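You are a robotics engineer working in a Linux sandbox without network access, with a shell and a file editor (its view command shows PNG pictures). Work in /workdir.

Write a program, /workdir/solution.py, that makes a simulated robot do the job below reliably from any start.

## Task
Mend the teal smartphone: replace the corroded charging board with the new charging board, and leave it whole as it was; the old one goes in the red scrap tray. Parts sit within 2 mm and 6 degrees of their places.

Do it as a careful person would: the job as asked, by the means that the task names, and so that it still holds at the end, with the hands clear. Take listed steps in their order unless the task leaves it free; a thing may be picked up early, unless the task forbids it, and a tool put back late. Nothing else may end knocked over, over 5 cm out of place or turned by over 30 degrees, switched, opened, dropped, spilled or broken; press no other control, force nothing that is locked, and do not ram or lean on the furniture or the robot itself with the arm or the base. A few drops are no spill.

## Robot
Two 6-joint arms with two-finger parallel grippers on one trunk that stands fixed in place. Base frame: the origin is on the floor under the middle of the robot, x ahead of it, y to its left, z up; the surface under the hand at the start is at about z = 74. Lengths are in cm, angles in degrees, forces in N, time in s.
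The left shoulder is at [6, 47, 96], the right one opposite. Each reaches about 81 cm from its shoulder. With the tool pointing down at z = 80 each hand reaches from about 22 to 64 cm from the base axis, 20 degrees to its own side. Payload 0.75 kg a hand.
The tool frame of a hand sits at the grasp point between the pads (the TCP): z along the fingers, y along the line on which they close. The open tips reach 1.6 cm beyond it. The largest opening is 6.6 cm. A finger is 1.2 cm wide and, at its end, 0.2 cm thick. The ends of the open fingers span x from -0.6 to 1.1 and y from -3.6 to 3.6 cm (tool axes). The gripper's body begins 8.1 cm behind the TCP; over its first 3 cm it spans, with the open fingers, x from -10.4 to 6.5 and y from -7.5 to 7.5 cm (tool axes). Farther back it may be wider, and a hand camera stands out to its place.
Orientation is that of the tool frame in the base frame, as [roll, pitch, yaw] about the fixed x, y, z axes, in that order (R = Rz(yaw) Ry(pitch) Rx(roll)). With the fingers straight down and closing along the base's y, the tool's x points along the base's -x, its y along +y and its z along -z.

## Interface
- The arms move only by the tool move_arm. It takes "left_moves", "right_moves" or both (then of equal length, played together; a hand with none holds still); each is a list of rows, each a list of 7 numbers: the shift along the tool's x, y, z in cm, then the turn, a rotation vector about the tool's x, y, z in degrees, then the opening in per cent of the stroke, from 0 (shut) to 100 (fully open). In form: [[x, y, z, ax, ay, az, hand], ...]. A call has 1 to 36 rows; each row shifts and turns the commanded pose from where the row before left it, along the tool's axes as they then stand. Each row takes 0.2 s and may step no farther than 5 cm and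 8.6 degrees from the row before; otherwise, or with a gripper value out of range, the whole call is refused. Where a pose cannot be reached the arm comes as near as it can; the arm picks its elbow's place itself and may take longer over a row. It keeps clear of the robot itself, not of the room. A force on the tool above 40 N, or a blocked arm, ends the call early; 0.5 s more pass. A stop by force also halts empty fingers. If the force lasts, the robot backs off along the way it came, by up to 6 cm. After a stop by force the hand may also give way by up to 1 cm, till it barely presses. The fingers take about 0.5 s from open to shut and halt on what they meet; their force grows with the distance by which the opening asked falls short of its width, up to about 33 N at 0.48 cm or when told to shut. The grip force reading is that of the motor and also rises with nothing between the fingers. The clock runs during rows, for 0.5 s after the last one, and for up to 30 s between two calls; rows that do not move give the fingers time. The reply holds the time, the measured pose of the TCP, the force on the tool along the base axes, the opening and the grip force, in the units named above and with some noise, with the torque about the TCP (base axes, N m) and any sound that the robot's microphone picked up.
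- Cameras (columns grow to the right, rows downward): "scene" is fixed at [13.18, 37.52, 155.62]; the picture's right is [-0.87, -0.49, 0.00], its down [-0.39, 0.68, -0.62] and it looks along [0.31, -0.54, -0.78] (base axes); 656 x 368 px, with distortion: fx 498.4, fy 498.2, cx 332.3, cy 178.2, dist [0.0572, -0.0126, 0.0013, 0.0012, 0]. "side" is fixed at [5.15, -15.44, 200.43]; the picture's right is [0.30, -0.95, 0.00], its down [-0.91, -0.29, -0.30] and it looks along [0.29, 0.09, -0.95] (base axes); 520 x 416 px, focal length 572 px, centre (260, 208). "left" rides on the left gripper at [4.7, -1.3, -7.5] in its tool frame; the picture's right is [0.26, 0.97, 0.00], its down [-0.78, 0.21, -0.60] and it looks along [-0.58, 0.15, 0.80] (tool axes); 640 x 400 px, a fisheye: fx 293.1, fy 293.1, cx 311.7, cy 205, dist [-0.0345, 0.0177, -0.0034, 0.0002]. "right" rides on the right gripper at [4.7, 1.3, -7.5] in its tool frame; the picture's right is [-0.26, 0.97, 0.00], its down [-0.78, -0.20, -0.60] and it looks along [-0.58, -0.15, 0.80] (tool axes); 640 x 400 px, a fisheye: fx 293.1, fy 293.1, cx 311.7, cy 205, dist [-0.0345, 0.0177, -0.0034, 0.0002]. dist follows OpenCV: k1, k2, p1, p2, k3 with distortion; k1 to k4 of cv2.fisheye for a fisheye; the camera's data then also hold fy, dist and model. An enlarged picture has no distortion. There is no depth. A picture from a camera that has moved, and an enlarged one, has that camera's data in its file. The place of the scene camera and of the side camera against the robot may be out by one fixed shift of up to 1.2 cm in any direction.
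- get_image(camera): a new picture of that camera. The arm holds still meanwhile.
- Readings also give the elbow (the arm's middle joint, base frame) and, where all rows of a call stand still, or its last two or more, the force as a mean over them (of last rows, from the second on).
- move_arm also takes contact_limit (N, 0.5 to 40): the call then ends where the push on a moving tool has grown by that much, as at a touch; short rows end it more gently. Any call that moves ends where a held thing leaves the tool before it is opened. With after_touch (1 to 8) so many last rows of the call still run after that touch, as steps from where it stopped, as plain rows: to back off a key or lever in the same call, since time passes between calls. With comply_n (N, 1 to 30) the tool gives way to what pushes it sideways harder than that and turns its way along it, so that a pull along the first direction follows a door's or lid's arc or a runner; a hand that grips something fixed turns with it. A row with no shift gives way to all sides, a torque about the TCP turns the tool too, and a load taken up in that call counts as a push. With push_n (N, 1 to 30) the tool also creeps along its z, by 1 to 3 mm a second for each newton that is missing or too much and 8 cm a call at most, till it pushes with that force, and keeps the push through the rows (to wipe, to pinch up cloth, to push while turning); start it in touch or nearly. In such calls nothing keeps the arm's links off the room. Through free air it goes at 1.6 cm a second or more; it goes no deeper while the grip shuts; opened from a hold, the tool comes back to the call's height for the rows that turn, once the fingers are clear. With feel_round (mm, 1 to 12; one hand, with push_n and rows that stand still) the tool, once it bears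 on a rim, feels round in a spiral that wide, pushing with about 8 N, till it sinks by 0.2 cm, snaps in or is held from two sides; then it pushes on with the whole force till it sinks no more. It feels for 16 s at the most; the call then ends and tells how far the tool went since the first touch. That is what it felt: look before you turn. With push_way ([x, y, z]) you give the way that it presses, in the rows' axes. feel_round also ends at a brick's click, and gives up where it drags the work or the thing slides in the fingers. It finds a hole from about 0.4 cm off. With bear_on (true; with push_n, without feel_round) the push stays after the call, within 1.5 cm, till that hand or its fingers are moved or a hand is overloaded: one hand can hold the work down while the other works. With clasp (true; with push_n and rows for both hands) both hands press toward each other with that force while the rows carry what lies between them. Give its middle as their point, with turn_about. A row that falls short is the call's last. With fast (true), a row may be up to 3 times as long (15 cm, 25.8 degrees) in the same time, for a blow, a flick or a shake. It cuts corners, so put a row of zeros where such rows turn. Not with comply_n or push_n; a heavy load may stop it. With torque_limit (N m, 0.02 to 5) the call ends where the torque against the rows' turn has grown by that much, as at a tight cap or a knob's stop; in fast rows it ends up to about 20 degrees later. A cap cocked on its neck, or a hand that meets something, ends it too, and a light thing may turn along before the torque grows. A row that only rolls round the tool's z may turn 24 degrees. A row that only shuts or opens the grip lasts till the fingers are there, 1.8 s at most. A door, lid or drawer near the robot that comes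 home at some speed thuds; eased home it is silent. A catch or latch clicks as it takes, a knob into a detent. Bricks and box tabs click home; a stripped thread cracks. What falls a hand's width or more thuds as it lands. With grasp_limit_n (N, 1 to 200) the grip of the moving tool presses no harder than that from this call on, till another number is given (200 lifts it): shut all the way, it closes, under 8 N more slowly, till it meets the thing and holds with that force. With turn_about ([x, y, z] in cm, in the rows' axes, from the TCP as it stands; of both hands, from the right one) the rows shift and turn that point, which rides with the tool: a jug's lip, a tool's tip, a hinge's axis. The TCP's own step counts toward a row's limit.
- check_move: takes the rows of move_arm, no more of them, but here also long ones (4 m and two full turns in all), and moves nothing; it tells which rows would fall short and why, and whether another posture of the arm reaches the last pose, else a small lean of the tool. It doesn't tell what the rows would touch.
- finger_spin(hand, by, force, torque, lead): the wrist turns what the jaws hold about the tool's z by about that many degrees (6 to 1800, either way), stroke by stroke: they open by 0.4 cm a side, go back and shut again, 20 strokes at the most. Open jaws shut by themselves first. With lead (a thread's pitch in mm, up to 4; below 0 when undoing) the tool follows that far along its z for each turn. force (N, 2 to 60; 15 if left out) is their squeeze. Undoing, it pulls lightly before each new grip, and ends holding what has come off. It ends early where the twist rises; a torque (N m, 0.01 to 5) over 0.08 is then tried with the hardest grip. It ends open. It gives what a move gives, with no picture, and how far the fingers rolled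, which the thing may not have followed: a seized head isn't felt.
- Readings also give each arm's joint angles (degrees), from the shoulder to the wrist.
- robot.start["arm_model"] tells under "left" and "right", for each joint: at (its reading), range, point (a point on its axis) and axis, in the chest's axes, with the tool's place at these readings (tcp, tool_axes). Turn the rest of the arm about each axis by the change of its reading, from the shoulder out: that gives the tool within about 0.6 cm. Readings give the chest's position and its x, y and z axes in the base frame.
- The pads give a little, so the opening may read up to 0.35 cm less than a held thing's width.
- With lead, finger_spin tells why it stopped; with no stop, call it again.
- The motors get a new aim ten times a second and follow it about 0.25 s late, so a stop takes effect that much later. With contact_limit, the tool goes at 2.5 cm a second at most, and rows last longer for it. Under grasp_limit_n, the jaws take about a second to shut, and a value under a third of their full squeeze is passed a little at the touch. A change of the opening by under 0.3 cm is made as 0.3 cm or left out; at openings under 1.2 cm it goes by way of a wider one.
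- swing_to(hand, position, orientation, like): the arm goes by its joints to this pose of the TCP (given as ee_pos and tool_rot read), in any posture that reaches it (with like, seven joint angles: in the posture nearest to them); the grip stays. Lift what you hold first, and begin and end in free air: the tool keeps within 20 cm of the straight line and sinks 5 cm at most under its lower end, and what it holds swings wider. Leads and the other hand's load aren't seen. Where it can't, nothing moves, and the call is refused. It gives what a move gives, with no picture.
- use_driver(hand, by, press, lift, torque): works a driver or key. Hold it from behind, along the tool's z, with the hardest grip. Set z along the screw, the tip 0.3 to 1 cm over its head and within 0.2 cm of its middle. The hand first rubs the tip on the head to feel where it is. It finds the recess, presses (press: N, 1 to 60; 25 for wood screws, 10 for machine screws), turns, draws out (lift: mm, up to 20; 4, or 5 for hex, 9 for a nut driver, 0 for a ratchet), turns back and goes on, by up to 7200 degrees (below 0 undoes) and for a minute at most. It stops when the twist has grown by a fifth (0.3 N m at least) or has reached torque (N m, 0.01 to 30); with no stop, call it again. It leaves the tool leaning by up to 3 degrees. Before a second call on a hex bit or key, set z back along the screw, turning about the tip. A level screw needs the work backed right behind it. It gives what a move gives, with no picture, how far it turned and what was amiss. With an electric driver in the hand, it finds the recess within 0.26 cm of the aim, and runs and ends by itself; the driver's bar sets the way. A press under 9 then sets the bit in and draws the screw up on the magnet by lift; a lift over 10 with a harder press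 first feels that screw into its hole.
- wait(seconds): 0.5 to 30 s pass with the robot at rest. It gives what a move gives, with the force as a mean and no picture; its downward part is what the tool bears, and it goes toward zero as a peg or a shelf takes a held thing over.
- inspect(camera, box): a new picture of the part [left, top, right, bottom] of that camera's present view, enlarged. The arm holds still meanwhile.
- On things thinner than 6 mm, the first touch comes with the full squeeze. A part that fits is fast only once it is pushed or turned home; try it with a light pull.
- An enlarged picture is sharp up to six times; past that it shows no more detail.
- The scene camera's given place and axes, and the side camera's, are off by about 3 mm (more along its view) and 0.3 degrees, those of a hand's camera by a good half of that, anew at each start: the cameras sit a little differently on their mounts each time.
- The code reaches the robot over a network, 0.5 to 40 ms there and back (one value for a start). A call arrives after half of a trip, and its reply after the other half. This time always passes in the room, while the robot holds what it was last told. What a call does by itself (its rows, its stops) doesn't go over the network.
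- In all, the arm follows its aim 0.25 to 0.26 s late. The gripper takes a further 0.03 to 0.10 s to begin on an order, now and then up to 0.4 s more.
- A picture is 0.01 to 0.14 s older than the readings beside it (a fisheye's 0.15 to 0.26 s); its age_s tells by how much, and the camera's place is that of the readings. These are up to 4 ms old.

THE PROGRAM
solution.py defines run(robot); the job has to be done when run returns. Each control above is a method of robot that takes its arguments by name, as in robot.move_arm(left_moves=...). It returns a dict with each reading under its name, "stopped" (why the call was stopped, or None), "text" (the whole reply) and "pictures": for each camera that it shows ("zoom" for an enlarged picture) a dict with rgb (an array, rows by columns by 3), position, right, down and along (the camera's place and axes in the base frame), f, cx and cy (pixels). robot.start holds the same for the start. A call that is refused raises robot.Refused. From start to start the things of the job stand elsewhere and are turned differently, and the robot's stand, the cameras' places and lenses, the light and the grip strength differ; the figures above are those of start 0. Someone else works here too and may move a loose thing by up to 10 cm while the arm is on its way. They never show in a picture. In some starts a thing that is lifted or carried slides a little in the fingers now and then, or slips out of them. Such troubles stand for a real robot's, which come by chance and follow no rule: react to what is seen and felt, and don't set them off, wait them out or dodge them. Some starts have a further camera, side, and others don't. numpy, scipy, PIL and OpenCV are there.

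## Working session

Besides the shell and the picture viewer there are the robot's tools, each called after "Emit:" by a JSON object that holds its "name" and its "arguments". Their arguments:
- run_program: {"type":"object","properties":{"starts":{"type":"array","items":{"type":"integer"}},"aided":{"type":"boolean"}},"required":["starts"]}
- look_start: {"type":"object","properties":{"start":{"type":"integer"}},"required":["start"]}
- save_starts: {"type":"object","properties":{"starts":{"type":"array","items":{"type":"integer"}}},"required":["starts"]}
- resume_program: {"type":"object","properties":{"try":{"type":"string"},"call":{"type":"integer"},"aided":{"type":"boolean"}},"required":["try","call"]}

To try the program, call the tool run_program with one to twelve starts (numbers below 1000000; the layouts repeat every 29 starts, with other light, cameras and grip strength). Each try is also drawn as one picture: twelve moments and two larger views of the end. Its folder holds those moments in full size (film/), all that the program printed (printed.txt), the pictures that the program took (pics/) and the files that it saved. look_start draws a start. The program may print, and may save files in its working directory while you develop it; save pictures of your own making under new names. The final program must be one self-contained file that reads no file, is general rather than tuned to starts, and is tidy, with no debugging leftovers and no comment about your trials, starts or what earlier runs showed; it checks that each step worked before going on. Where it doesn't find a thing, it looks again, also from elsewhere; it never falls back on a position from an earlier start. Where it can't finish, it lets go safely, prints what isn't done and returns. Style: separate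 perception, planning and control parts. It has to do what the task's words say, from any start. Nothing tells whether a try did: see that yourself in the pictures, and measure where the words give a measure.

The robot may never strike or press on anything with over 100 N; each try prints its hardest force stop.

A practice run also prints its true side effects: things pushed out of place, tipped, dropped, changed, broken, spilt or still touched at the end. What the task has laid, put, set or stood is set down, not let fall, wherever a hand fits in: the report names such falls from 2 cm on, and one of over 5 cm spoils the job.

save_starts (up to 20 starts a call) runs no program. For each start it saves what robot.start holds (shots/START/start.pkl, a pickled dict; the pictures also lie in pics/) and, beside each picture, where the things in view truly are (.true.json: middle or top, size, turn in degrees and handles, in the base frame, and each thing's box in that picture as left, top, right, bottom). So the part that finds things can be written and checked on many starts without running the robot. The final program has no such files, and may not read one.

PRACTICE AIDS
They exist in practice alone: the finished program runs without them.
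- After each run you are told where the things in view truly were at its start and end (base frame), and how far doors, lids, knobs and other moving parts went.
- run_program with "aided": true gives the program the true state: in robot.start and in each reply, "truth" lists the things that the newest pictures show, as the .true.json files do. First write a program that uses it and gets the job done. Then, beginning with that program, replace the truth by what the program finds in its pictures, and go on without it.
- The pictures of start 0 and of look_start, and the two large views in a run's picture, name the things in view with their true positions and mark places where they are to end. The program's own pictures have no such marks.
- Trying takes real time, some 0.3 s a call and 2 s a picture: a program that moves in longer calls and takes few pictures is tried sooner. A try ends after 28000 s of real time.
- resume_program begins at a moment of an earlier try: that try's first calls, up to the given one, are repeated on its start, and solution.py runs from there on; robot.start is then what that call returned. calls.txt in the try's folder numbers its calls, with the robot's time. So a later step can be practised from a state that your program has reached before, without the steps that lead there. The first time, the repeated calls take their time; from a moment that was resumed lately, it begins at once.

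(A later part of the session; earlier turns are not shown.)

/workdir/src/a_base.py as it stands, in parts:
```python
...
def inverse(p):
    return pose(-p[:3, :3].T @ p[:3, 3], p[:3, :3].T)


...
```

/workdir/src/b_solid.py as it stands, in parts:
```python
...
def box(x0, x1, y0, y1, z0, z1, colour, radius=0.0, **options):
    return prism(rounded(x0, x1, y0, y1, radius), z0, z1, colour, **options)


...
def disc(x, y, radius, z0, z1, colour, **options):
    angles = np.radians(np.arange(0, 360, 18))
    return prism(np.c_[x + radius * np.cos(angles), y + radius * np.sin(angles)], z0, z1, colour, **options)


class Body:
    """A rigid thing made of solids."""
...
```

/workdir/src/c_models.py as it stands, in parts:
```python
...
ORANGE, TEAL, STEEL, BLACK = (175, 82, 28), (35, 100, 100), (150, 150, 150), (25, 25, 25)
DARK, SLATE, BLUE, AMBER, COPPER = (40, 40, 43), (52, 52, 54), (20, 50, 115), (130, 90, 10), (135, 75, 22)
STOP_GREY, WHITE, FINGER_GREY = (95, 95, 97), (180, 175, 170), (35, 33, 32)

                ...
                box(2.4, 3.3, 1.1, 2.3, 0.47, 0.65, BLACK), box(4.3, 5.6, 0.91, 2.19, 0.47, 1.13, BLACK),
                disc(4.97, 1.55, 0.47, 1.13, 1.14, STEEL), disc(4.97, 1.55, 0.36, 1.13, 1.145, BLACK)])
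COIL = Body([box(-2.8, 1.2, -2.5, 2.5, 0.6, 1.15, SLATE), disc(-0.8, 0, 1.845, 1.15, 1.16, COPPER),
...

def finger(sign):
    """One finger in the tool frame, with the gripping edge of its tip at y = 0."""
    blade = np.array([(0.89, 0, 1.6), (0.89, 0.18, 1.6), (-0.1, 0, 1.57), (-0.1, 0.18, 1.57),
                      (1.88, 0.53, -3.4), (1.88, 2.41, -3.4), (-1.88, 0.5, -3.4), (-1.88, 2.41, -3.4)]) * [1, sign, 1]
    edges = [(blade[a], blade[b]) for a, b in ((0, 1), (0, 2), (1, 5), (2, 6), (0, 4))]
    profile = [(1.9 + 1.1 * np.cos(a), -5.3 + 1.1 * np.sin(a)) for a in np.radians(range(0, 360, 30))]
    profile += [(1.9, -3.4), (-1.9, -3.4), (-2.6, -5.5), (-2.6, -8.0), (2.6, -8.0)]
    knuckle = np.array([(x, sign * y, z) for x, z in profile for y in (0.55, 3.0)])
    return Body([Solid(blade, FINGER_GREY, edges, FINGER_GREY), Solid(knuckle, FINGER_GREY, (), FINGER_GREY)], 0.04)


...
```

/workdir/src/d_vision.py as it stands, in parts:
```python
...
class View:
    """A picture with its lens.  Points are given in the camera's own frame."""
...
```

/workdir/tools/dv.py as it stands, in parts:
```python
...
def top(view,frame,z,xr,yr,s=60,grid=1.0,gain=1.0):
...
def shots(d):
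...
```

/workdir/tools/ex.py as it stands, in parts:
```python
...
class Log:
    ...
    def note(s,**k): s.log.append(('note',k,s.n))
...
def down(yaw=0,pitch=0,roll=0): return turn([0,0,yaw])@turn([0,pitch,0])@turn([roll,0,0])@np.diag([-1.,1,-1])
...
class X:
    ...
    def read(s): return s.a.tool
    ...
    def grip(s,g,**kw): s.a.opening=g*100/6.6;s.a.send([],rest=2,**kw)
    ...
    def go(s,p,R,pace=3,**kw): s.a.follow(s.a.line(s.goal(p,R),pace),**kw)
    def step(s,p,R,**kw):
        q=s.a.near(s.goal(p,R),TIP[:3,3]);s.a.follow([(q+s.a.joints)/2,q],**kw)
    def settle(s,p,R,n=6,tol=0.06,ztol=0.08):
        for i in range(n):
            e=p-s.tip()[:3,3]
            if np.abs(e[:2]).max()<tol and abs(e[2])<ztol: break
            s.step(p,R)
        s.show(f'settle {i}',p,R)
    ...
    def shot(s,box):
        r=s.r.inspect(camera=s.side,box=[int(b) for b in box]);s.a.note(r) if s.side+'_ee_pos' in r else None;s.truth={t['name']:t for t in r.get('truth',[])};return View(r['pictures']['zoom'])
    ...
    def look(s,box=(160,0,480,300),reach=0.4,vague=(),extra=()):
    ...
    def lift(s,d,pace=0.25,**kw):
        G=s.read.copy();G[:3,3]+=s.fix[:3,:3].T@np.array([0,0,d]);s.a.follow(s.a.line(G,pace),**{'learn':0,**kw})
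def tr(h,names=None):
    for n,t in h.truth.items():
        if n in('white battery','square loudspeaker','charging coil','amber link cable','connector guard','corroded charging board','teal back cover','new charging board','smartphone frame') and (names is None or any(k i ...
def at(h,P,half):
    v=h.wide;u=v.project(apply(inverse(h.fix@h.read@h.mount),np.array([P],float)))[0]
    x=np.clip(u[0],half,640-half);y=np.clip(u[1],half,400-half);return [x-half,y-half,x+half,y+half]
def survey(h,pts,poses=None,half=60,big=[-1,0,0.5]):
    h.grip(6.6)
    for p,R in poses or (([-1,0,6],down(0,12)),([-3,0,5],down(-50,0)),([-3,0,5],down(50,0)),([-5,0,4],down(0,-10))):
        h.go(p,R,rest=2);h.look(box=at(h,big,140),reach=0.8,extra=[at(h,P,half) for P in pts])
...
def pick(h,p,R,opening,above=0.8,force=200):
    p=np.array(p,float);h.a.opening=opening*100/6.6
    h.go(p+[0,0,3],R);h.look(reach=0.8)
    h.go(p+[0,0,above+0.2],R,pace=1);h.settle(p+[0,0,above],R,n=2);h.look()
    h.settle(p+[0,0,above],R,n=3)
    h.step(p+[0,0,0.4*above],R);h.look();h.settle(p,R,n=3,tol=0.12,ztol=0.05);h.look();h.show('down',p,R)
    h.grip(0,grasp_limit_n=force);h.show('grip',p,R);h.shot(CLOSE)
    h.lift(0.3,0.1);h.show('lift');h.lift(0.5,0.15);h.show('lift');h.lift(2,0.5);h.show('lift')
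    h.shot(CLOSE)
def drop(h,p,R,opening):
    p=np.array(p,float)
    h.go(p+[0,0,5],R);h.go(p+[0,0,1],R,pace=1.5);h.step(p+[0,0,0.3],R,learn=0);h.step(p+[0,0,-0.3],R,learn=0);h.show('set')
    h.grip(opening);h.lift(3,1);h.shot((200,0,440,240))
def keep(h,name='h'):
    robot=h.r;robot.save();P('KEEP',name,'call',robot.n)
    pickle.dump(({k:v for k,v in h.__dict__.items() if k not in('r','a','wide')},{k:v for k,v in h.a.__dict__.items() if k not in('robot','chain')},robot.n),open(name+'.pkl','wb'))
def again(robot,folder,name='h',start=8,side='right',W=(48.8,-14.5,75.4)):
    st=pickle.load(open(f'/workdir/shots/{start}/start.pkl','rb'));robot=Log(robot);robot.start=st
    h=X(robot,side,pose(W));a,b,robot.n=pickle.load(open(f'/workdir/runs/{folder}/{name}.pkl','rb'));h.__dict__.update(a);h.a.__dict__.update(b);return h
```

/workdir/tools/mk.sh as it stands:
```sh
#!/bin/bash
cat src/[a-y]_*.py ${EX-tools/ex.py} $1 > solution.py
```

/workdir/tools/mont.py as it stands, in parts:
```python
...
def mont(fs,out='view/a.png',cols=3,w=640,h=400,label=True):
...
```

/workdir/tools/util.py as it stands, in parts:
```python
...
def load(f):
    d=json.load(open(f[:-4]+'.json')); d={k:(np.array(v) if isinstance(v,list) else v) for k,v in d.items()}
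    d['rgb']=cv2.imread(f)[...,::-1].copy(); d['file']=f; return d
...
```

View /workdir/view/a.png

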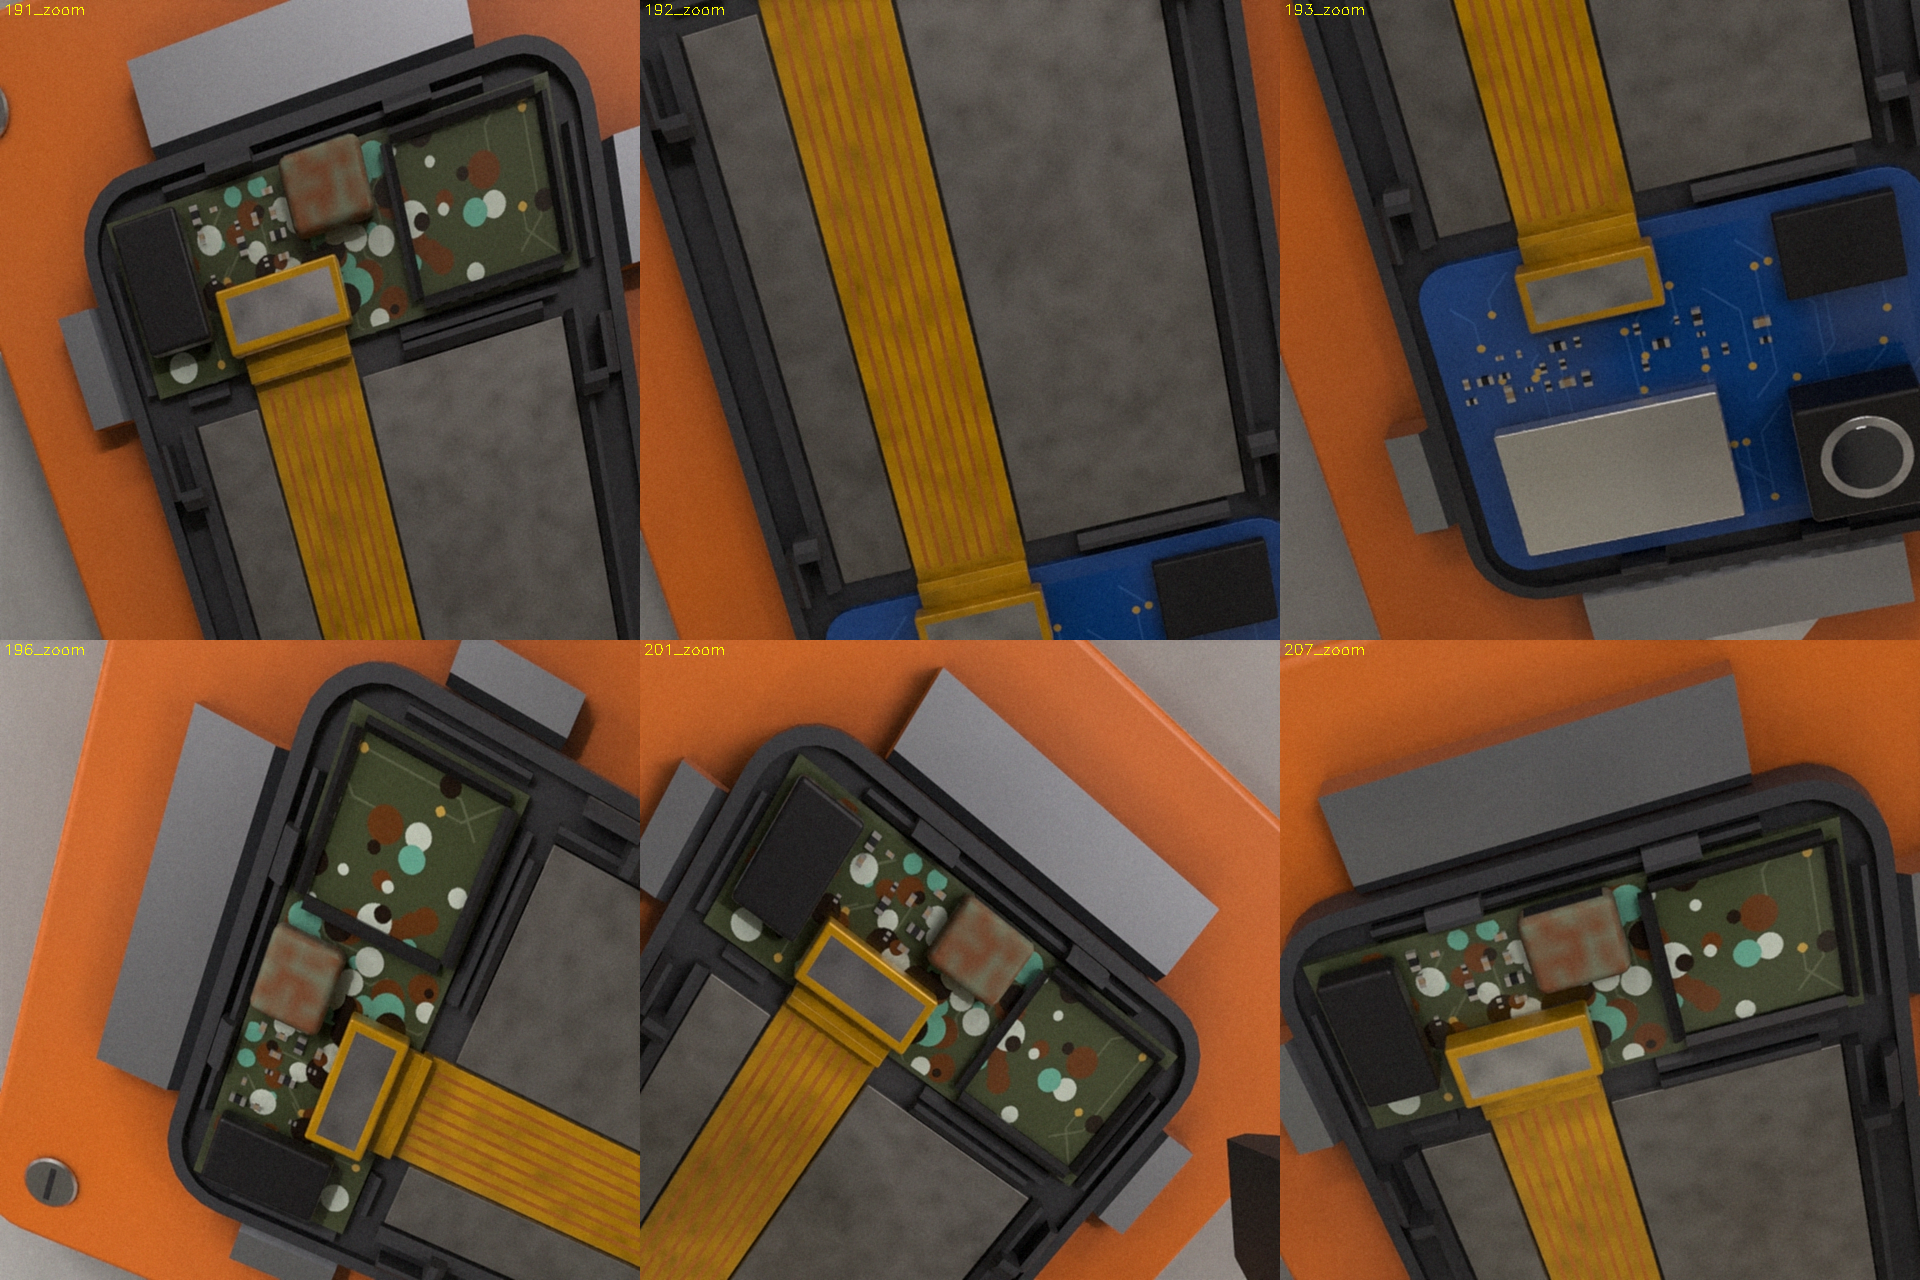

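```bash
cd /workdir; cat > /tmp/p.py <<'EOF'
exec(open('tools/dv.py').read())
S=shots('runs/017_start8')
a=top(View(load(S[-15]['file'])),S[-15]['frame'],0.5,(-6.6,-2.4),(-3.1,3.1),s=170,grid=0.5,gain=2.0)
b=top(View(load(S[-13]['file'])),S[-13]['frame'],0.5,(0.5,6.6),(-3.1,3.1),s=170,grid=0.5,gain=2.0)
cv2.imwrite('view/a.png',np.hstack([a,b]))
EOF
python3 /tmp/p.py
```

```text
(no output)
```

View /workdir/view/a.png

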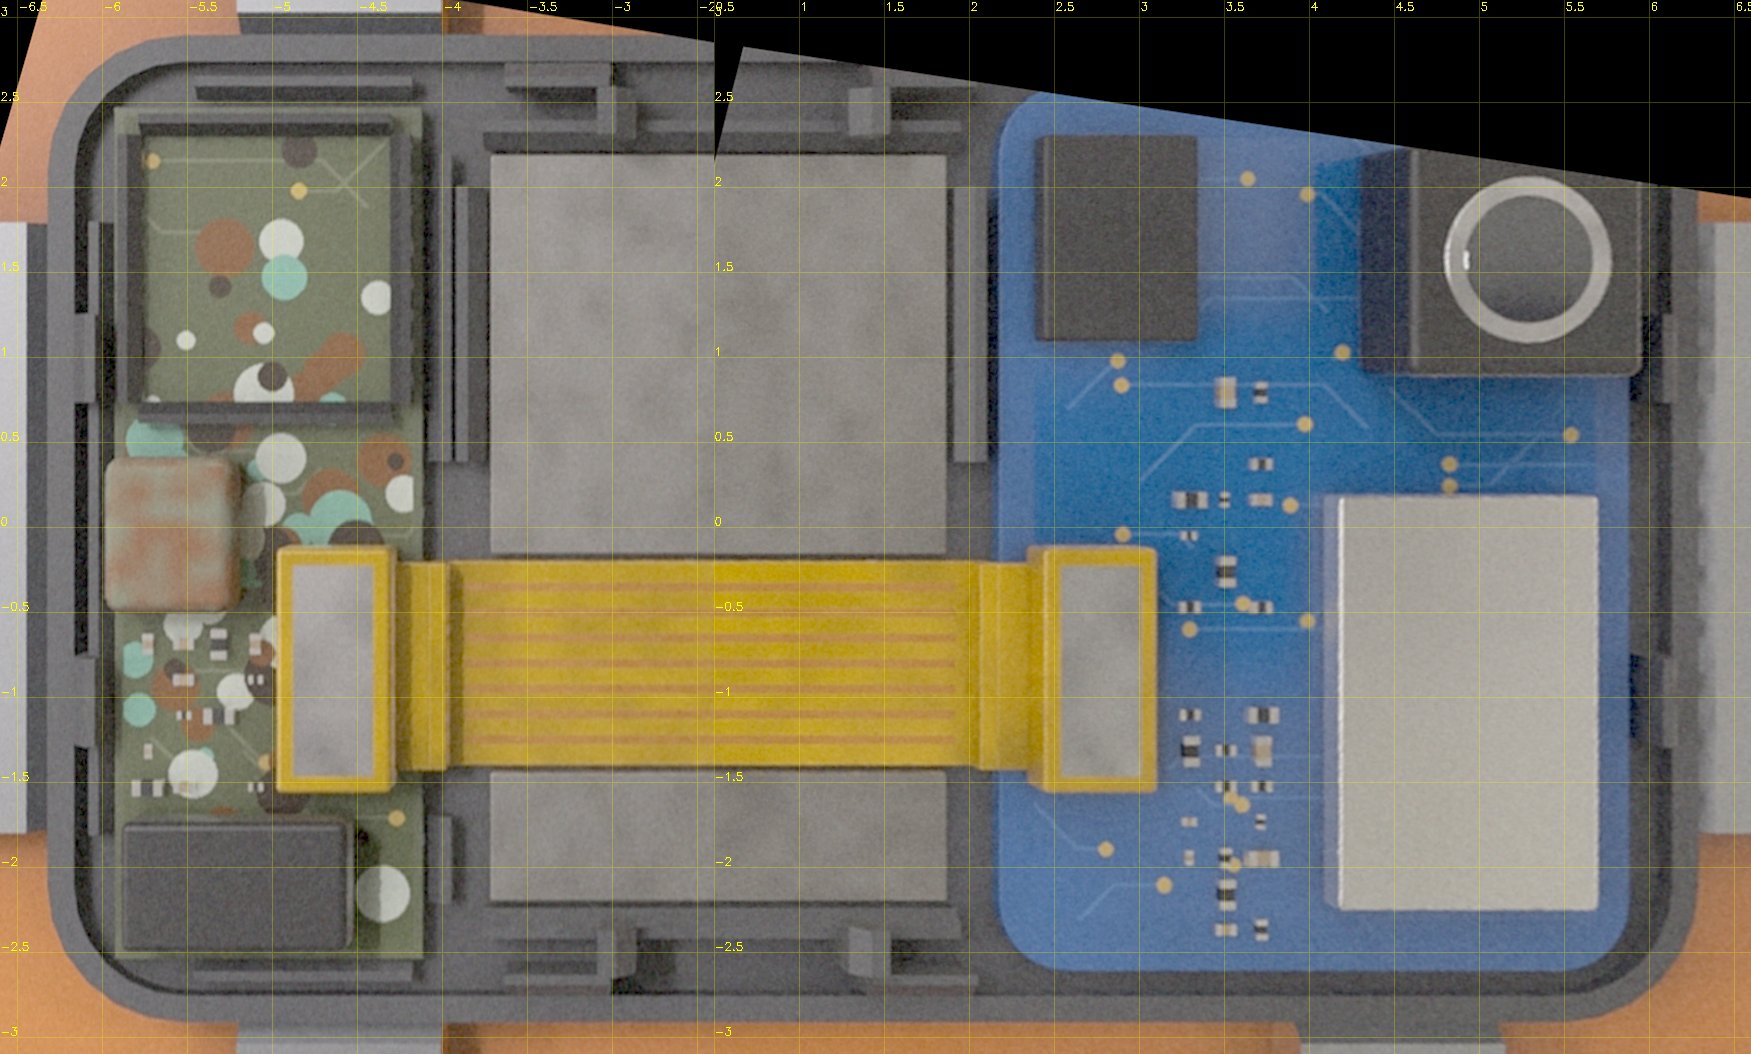

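```bash
cd /workdir; python3 -c "
exec(open('tools/dv.py').read())
S=shots('runs/017_start8')
T={}
for s in S: T.update(s['truth'])
for n,t in T.items():
    if 'board' in n or 'cable' in n or 'scrap' in n or 'guard' in n: print(t)
print(T.keys())
import glob
print(len(glob.glob('runs/00[3-9]*/pics/*zoom.png')))
fs=sorted(glob.glob('runs/00[34]*/pics/*zoom.png'))
mont(fs[:24],cols=6,w=320,h=320)"
```

```text
{'name': 'new charging board', 'centre': [43.0, -2.0, 75.3], 'size': [5.0, 1.8, 0.5], 'yaw': -90.0, 'tilt': 0, 'foot_top_z': [75.1, 75.6]}
{'name': 'scrap', 'top': [53.5, -0.5, 74.4], 'size': [11.9, 8.4], 'yaw': -90.0}
{'name': 'red scrap tray', 'centre': [53.5, -0.5, 75.1], 'size': [12.5, 9.0, 2.2], 'yaw': -90.0, 'tilt': 0, 'foot_top_z': [74.0, 76.2]}
{'name': 'amber link cable', 'centre': [47.8, -15.3, 75.9], 'size': [1.4, 7.9, 0.5], 'yaw': -90.0, 'tilt': 0, 'foot_top_z': [75.7, 76.2]}
{'name': 'connector guard', 'centre': [35.9, -17.5, 74.2], 'size': [2.0, 1.7, 0.4], 'yaw': -90.0, 'tilt': 0, 'foot_top_z': [74.0, 74.4]}
{'name': 'corroded charging board', 'centre': [43.8, -14.5, 75.9], 'size': [5.0, 1.8, 0.5], 'yaw': -90.0, 'tilt': 0, 'foot_top_z': [75.7, 76.2]}
dict_keys(['new charging board', 'smartphone frame', 'teal back cover', 'scrap', 'display module', 'earpiece capsule', 'round loudspeaker', 'red scrap tray', 'white torch lamp', 'grey chassis', 'smartphone leaflet', 'rubber keypad', 'front housing', 'white battery', 'square loudspeaker', 'charging coil', 'amber link cable', 'connector guard', 'corroded charging board'])
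79
```

View /workdir/view/a.png

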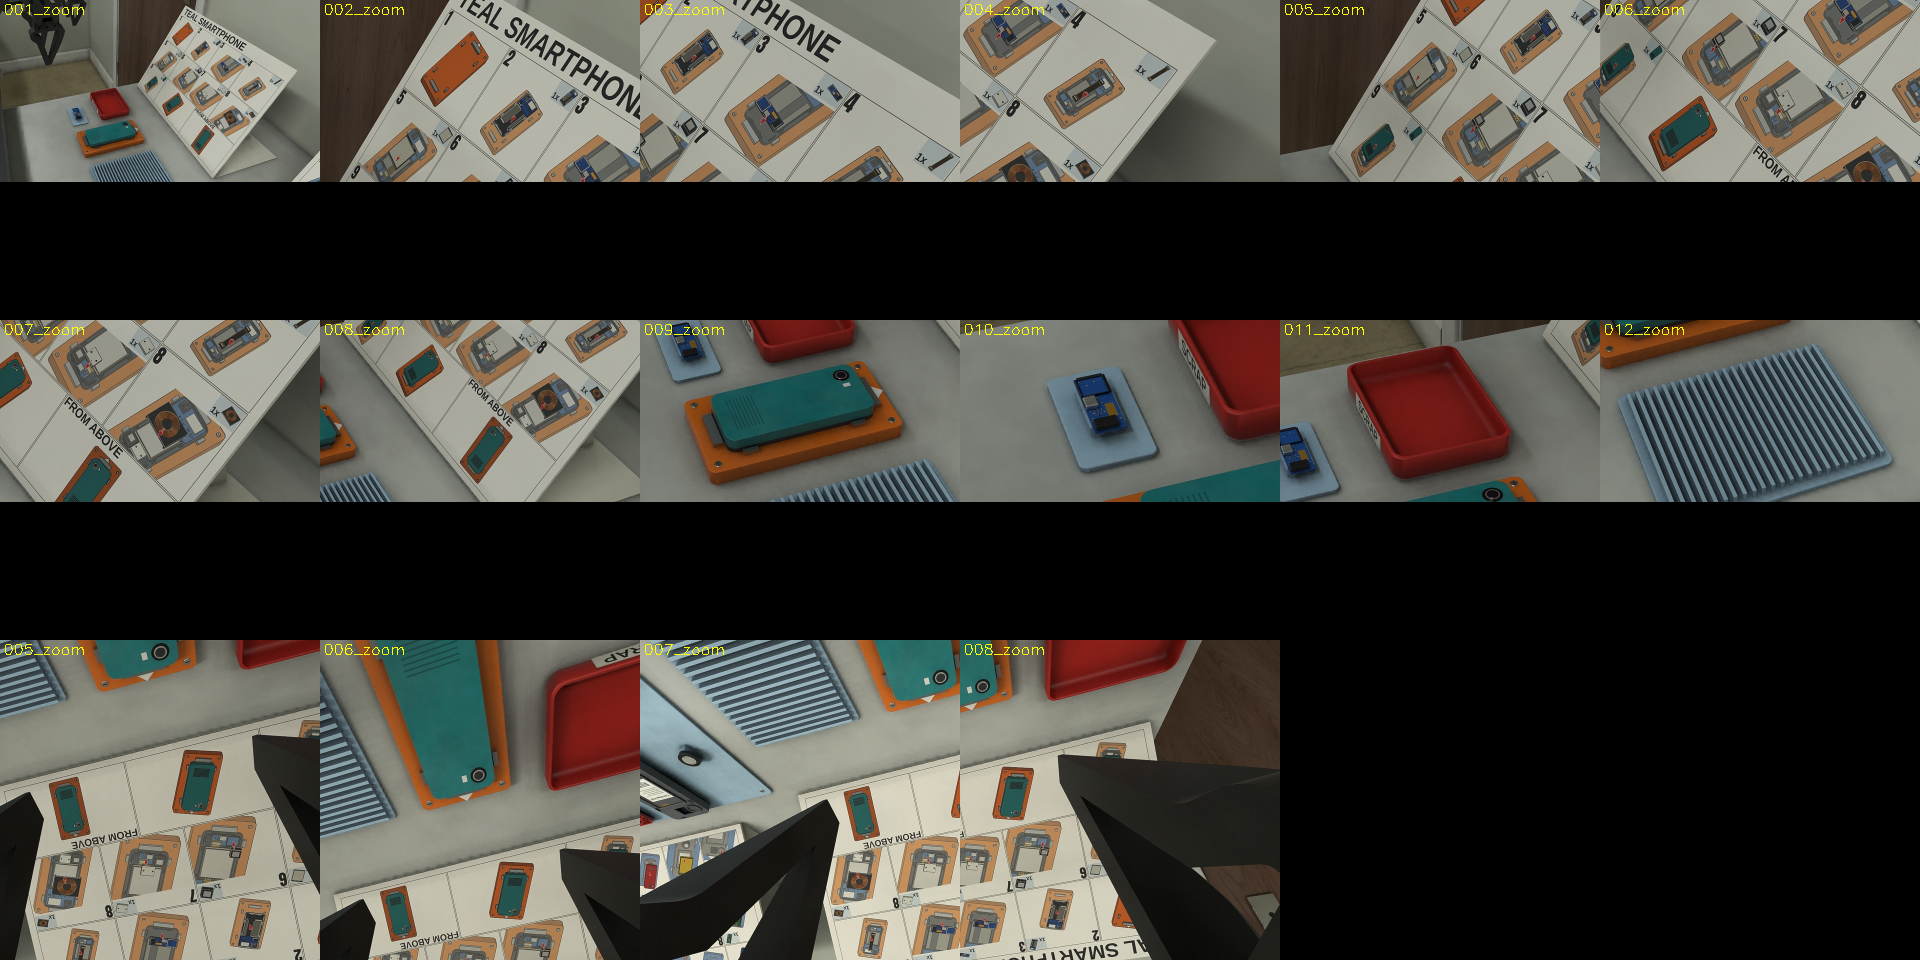

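```bash
cd /workdir; python3 - <<'EOF'
s=open('src/c_models.py').read()
old=s[s.index('CABLE = '):s.index('def finger(')]
new='''CABLE = Body([box(-4.0, 2.1, -1.4, -0.2, 0.3, 0.38, AMBER)]
             + [solid for x in (-4.55, 2.65) for solid in (box(x - 0.35, x + 0.35, -1.5, -0.1, 0.5, 0.8, AMBER),
                                                           box(x - 0.24, x + 0.24, -1.4, -0.2, 0.78, 0.81, STOP_GREY))]
             + [box(x - 0.15, x + 0.15, -1.4, -0.2, 0.45, 0.55, AMBER, sharp=False) for x in (-4.05, 2.15)])
OLD_BOARD = Body([box(-5.9, -4.1, -2.5, 2.5, 0.3, 0.45, (45, 50, 25)), box(-5.79, -4.54, -2.39, -1.62, 0.45, 0.8, BLACK),
                  box(-5.9, -5.15, -0.45, 0.45, 0.45, 0.75, (95, 75, 55))])


'''
s=s.replace(old,new).replace("disc(4.97, 1.55, 0.36, 1.13, 1.145, BLACK)])","disc(4.97, 1.55, 0.36, 1.13, 1.145, BLACK),\n                box(-3.7, 1.9, -0.15, 2.2, 0.3, 0.4, PAD_GREY), box(-3.7, 1.9, -2.2, -1.45, 0.3, 0.4, PAD_GREY)])").replace("STOP_GREY, WHITE, FINGER_GREY = ","PAD_GREY, STOP_GREY, WHITE, FINGER_GREY = (88, 84, 78), ")
open('src/c_models.py','w').write(s)
s=open('tools/ex.py').read()
s=s.replace("h.go(p+[0,0,3],R);h.look(reach=0.8)","h.go(p+[0,0,3],R,rest=2);h.look(reach=0.8)").replace("h.settle(p+[0,0,above],R,n=2);h.look()","h.step(p+[0,0,above],R,rest=1);h.look()").replace("h.step(p+[0,0,0.4*above],R);h.look()","h.step(p+[0,0,0.4*above],R,rest=1);h.look()").replace("h.grip(opening);h.lift(3,1);","h.grip(opening);h.lift(3,1,rest=2);")
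open('tools/ex.py','w').write(s)
EOF
cat > /tmp/e4.py <<'EOF'
def run(robot):
    h=again(robot,'017_start8')
    h.scene=['HOLDER','FRAME','CABLE','OLD_BOARD']
    pick(h,[2.65,-0.8,0.5],down(0),2.2,above=0.6);h.scene.remove('CABLE');h.shot((200,0,440,240));tr(h)
    h.lift(2,2);drop(h,[-12,7,-1.25],down(0),2.4);tr(h);keep(h,'cable')
    survey(h,[[-5,0,0.8],[2.5,-0.5,0.5]]);tr(h)
    pick(h,[-5.25,-2.0,0.5],down(0),1.5,above=0.6);h.scene.remove('OLD_BOARD');tr(h)
    h.lift(2,2);drop(h,[-12,-8,-1.25],down(0),1.8);tr(h);keep(h,'board')
    survey(h,[[-5,0,0.8],[-1,0,0.5]]);tr(h)
    h.scene=[]
    for p,R in(([-5,11,5],down(0,15)),([-7,10,4],down(60,15)),([-7,11,4],down(-50,15)),([-8,10,2],down(0,-25)@np.eye(3))):
        h.go(p,R,rest=3);h.shot(at(h,[-5.8,12.5,0],130));h.r.note(frame=inverse(h.fix@h.read@h.mount),mount=h.mount,gap=h.gap);h.shot(at(h,[-5.8,12.5,0],65));h.r.note(frame=inverse(h.fix@h.read@h.mount),mount=h.mount,gap=h.gap)
    h.go([-8,5,8],down())
    for p,R in(([0,-13,9],down(0,15)),([-2,-13,8],down(60,0)),([0,-9,8],down(-50,10))):
        h.go(p,R,rest=3);h.shot((130,0,510,380));h.r.note(frame=inverse(h.fix@h.read@h.mount),mount=h.mount,gap=h.gap)
    keep(h)
EOF
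tools/mk.sh /tmp/e4.py
```

```text
(no output)
```

Emit:
{"name": "resume_program", "arguments": {"try": "017_start8", "call": 184, "aided": true}}

```text
start 8: the program ran to its end; ended at 262 s after 110 calls; force stops 0; side effects: none; picture: runs/018_start8/film.png
truly, at the start (base frame, cm): new charging board middle [43.0, -2.0, 75.3], turned -90.0 degrees; smartphone frame middle [48.8, -14.5, 76.0], turned -90.0 degrees; teal back cover middle [48.8, -14.5, 76.3], turned -90.0 degrees; scrap top [53.5, -0.5, 74.4], turned -90.0 degrees; display module middle [45.5, -41.2, 75.3], turned -90.0 degrees; round loudspeaker middle [56.0, -41.2, 75.4], turned -90.0 degrees; earpiece capsule middle [45.5, -47.3, 75.3], turned -90.0 degrees; white torch lamp middle [45.5, -52.0, 75.4], turned -90.0 degrees; grey chassis middle [58.0, -49.0, 75.7], turned -90.0 degrees; rubber keypad middle [45.5, -58.0, 75.4], turned -90.0 degrees; front housing middle [58.0, -58.0, 75.6], turned -90.0 degrees; smartphone leaflet middle [72.3, -15.0, 87.3], turned -93.0 degrees; red scrap tray middle [53.5, -0.5, 75.1], turned -90.0 degrees
truly, at the end (base frame, cm): new charging board middle [43.0, -2.0, 75.3], turned -90.0 degrees; white battery middle [28.7, -15.1, 74.6], turned 47.0 degrees; square loudspeaker middle [35.7, -12.7, 74.4], turned -89.0 degrees; charging coil middle [28.5, -15.1, 74.3], turned 50.0 degrees; smartphone frame middle [48.8, -14.5, 76.0], turned -90.0 degrees; amber link cable middle [33.1, -7.9, 74.2], turned -89.0 degrees; connector guard middle [36.3, -16.7, 74.2], turned -94.0 degrees; teal back cover middle [32.0, -27.0, 74.5], turned -90.0 degrees; corroded charging board middle [37.2, -20.2, 74.4], turned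 -91.0 degrees; scrap top [53.5, -0.5, 74.4], turned -90.0 degrees; display module middle [45.5, -41.2, 75.3], turned -90.0 degrees; round loudspeaker middle [56.0, -41.2, 75.4], turned -90.0 degrees; smartphone leaflet middle [72.3, -15.0, 87.3], turned -93.0 degrees; earpiece capsule middle [45.5, -47.3, 75.3], turned -90.0 degrees; red scrap tray middle [53.5, -0.5, 75.1], turned -90.0 degrees; grey chassis middle [58.0, -49.0, 75.7], turned -90.0 degrees
```

```bash
cd /workdir; d=$(ls -d runs/* | tail -1); grep -v 'T new\|T smart\|T teal\|settle\|T white\|T charging coil\|T square\|T connector' $d/out.txt | cut -c1-170; tail -5 $d/printed.txt
```

```text
186 look 0.9 900 change [-0.04  0.04 -0.22 -0.86 -0.04 -0.47]
189 look 0.91 863 change [-0.07  0.12 -0.02 -0.05  0.08  0.14]
194 look 0.9 851 change [-0.02 -0.    0.04  0.05 -0.04 -0.05]
198 look 0.89 832 change [-0.03  0.02 -0.01  0.09  0.04 -0.05]
198 down tip [ 2.65 -0.77  0.55] rot [ 0.1  0.1 -0.1] err [0.   0.03 0.05] off [-0.2  0.8] F [10.9  7.5  6.1] gap 2.18
199 grip tip [ 2.7  -0.74  0.5 ] rot [ 0.3 -0.1 -0.2] err [0.05 0.06 0.  ] off [-0.2  0.6] F [13.2  9.   5.5] gap 1.28
201 lift tip [ 2.69 -0.77  0.53] rot [ 0.2 -0.1 -0.3] err None off [-1.9  0.6] F [22.5 15.1 -5.2] gap 1.28
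202 lift tip [ 2.68 -0.8   0.57] rot [ 0.2 -0.1 -0.4] err None off [-2.2  0.4] F [ 7.2  5.7 -8.6] gap 1.28
  !! 203 ['heard: pop']
203 lift tip [ 2.58 -1.06  1.93] rot [-0.1  0.5 -0.3] err None off [-2.5  0.5] F [-3.6 -2.1 -8.8] gap 1.28
   T amber link cable [-1.  -1.1  2. ] [1.4, 7.9, 0.5] -90.0 1 [1.7 2.3]
210 set tip [-11.88   6.87  -1.54] rot [ 0.2 -0.6 -0.1] err None off [0.4 0.7] F [4.6 3.7 5.5] gap 1.28
   T amber link cable [-15.7   6.6  -1.2] [1.4, 7.9, 0.5] -89.0 0 [-1.4 -0.9]
KEEP cable call 213
216 look 0.86 900 change [ 0.1  -0.34  0.04 -0.64 -0.12 -0.15]
220 look 0.88 900 change [-0.04  0.09  0.04  0.23  0.31  0.36]
224 look 0.76 900 change [ 0.12 -0.12  0.    1.06 -0.2  -0.23]
228 look 0.83 900 change [-0.01  0.12  0.13  0.08 -0.06  0.44]
232 look 0.72 627 change [-0.02 -0.12 -0.09 -0.32  0.14  0.  ]
235 look 0.75 638 change [-0.07  0.11  0.02 -0.19  0.09  0.05]
240 look 0.75 642 change [-0.02  0.01 -0.01  0.05  0.07  0.04]
244 look 0.73 642 change [ 0.01  0.01 -0.03 -0.04  0.03  0.01]
244 down tip [-5.18 -1.97  0.55] rot [ 0.4 -0.1 -0.1] err [0.07 0.03 0.05] off [0.5 0.1] F [-4.4 -4.7  2.8] gap 1.5
245 grip tip [-5.19 -1.96  0.54] rot [ 0.4 -0.1  0.1] err [0.06 0.04 0.04] off [0.5 0.1] F [-2.8 -3.5  4.4] gap 0.64
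247 lift tip [-5.26 -2.01  0.64] rot [ 0.2  0.2 -0.1] err None off [-1.9  0.2] F [-2.3 -2.9 -9. ] gap 0.64
248 lift tip [-5.27 -1.93  1.05] rot [ 0.4  0.2 -0. ] err None off [-1.7  0.1] F [12.   9.8 -7.7] gap 0.64
249 lift tip [-5.54 -2.02  2.75] rot [-0.   0.8  0.1] err None off [-1.9 -0.2] F [-2.7 -2.8 -7.6] gap 0.64
   T corroded charging board [-5.3 -0.1  2.8] [5.0, 1.8, 0.5] -90.0 1 [2.5 3. ]
255 set tip [-11.86  -7.99  -1.08] rot [ 0.4 -0.5  0. ] err None off [1.2 0.8] F [ 1.3 -0.7 19.1] gap 0.64
   T corroded charging board [-11.6  -5.7  -1. ] [5.0, 1.8, 0.5] -91.0 5 [-1.4 -0.6]
KEEP board call 258
261 look 0.89 900 change [-0.07 -0.18 -0.03 -0.94 -0.29 -0.63]
265 look 0.9 900 change [0.04 0.09 0.03 0.27 0.21 0.32]
269 look 0.77 900 change [ 0.12 -0.1   0.02  1.13 -0.24 -0.09]
273 look 0.85 900 change [-0.02  0.12  0.12  0.06 -0.04  0.29]
KEEP h call 294
```

```bash
cd /workdir && ls && ls runs runs/018_start8 runs/018_start8/pics | head -150 && wc -l src/* tools/*
```

```text
pics
runs
shots
solution.py
src
start0
tools
view
runs:
003_start1
004_start1
005_start8
006_start8
007_start8
008_start8
009_start8
010_start8
011_start8
012_start8
013_start8
014_start8
015_start1
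015_start2
015_start3
015_start4
015_start5
015_start6
016_start20
016_start37
016_start8
017_start8
018_start8

runs/018_start8:
board.pkl
cable.pkl
calls.txt
film
film.png
h.pkl
log.pkl
out.txt
pics
printed.txt
solution.py

runs/018_start8/pics:
210_zoom.json
210_zoom.png
212_zoom.json
212_zoom.png
215_zoom.json
215_zoom.png
220_zoom.json
220_zoom.png
225_zoom.json
225_zoom.png
227_zoom.json
227_zoom.png
231_zoom.json
231_zoom.png
232_zoom.json
232_zoom.png
241_zoom.json
241_zoom.png
244_zoom.json
244_zoom.png
245_zoom.json
245_zoom.png
246_zoom.json
246_zoom.png
249_zoom.json
249_zoom.png
250_zoom.json
250_zoom.png
251_zoom.json
251_zoom.png
253_zoom.json
253_zoom.png
254_zoom.json
254_zoom.png
255_zoom.json
255_zoom.png
257_zoom.json
257_zoom.png
258_zoom.json
258_zoom.png
259_zoom.json
259_zoom.png
261_zoom.json
261_zoom.png
265_zoom.json
265_zoom.png
270_zoom.json
270_zoom.png
274_zoom.json
274_zoom.png
276_zoom.json
276_zoom.png
281_zoom.json
281_zoom.png
289_zoom.json
289_zoom.png
293_zoom.json
293_zoom.png
294_zoom.json
294_zoom.png
295_zoom.json
295_zoom.png
297_zoom.json
297_zoom.png
298_zoom.json
298_zoom.png
299_zoom.json
299_zoom.png
301_zoom.json
301_zoom.png
302_zoom.json
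302_zoom.png
303_zoom.json
303_zoom.png
305_zoom.json
305_zoom.png
306_zoom.json
306_zoom.png
307_zoom.json
307_zoom.png
309_zoom.json
309_zoom.png
310_zoom.json
310_zoom.png
313_zoom.json
313_zoom.png
314_zoom.json
314_zoom.png
316_zoom.json
316_zoom.png
317_zoom.json
317_zoom.png
319_zoom.json
319_zoom.png
320_zoom.json
320_zoom.png
323_zoom.json
323_zoom.png
326_zoom.json
326_zoom.png
328_zoom.json
328_zoom.png
   56 src/a_base.py
   89 src/b_solid.py
   47 src/c_models.py
  221 src/d_vision.py
   43 src/f_kin.py
   73 src/g_arm.py
   83 tools/dv.py
   88 tools/ex.py
   31 tools/lib0.py
   80 tools/lib1.py
    2 tools/mk.sh
   15 tools/mont.py
   18 tools/ov.py
   24 tools/plot.py
   27 tools/util.py
  897 total
```

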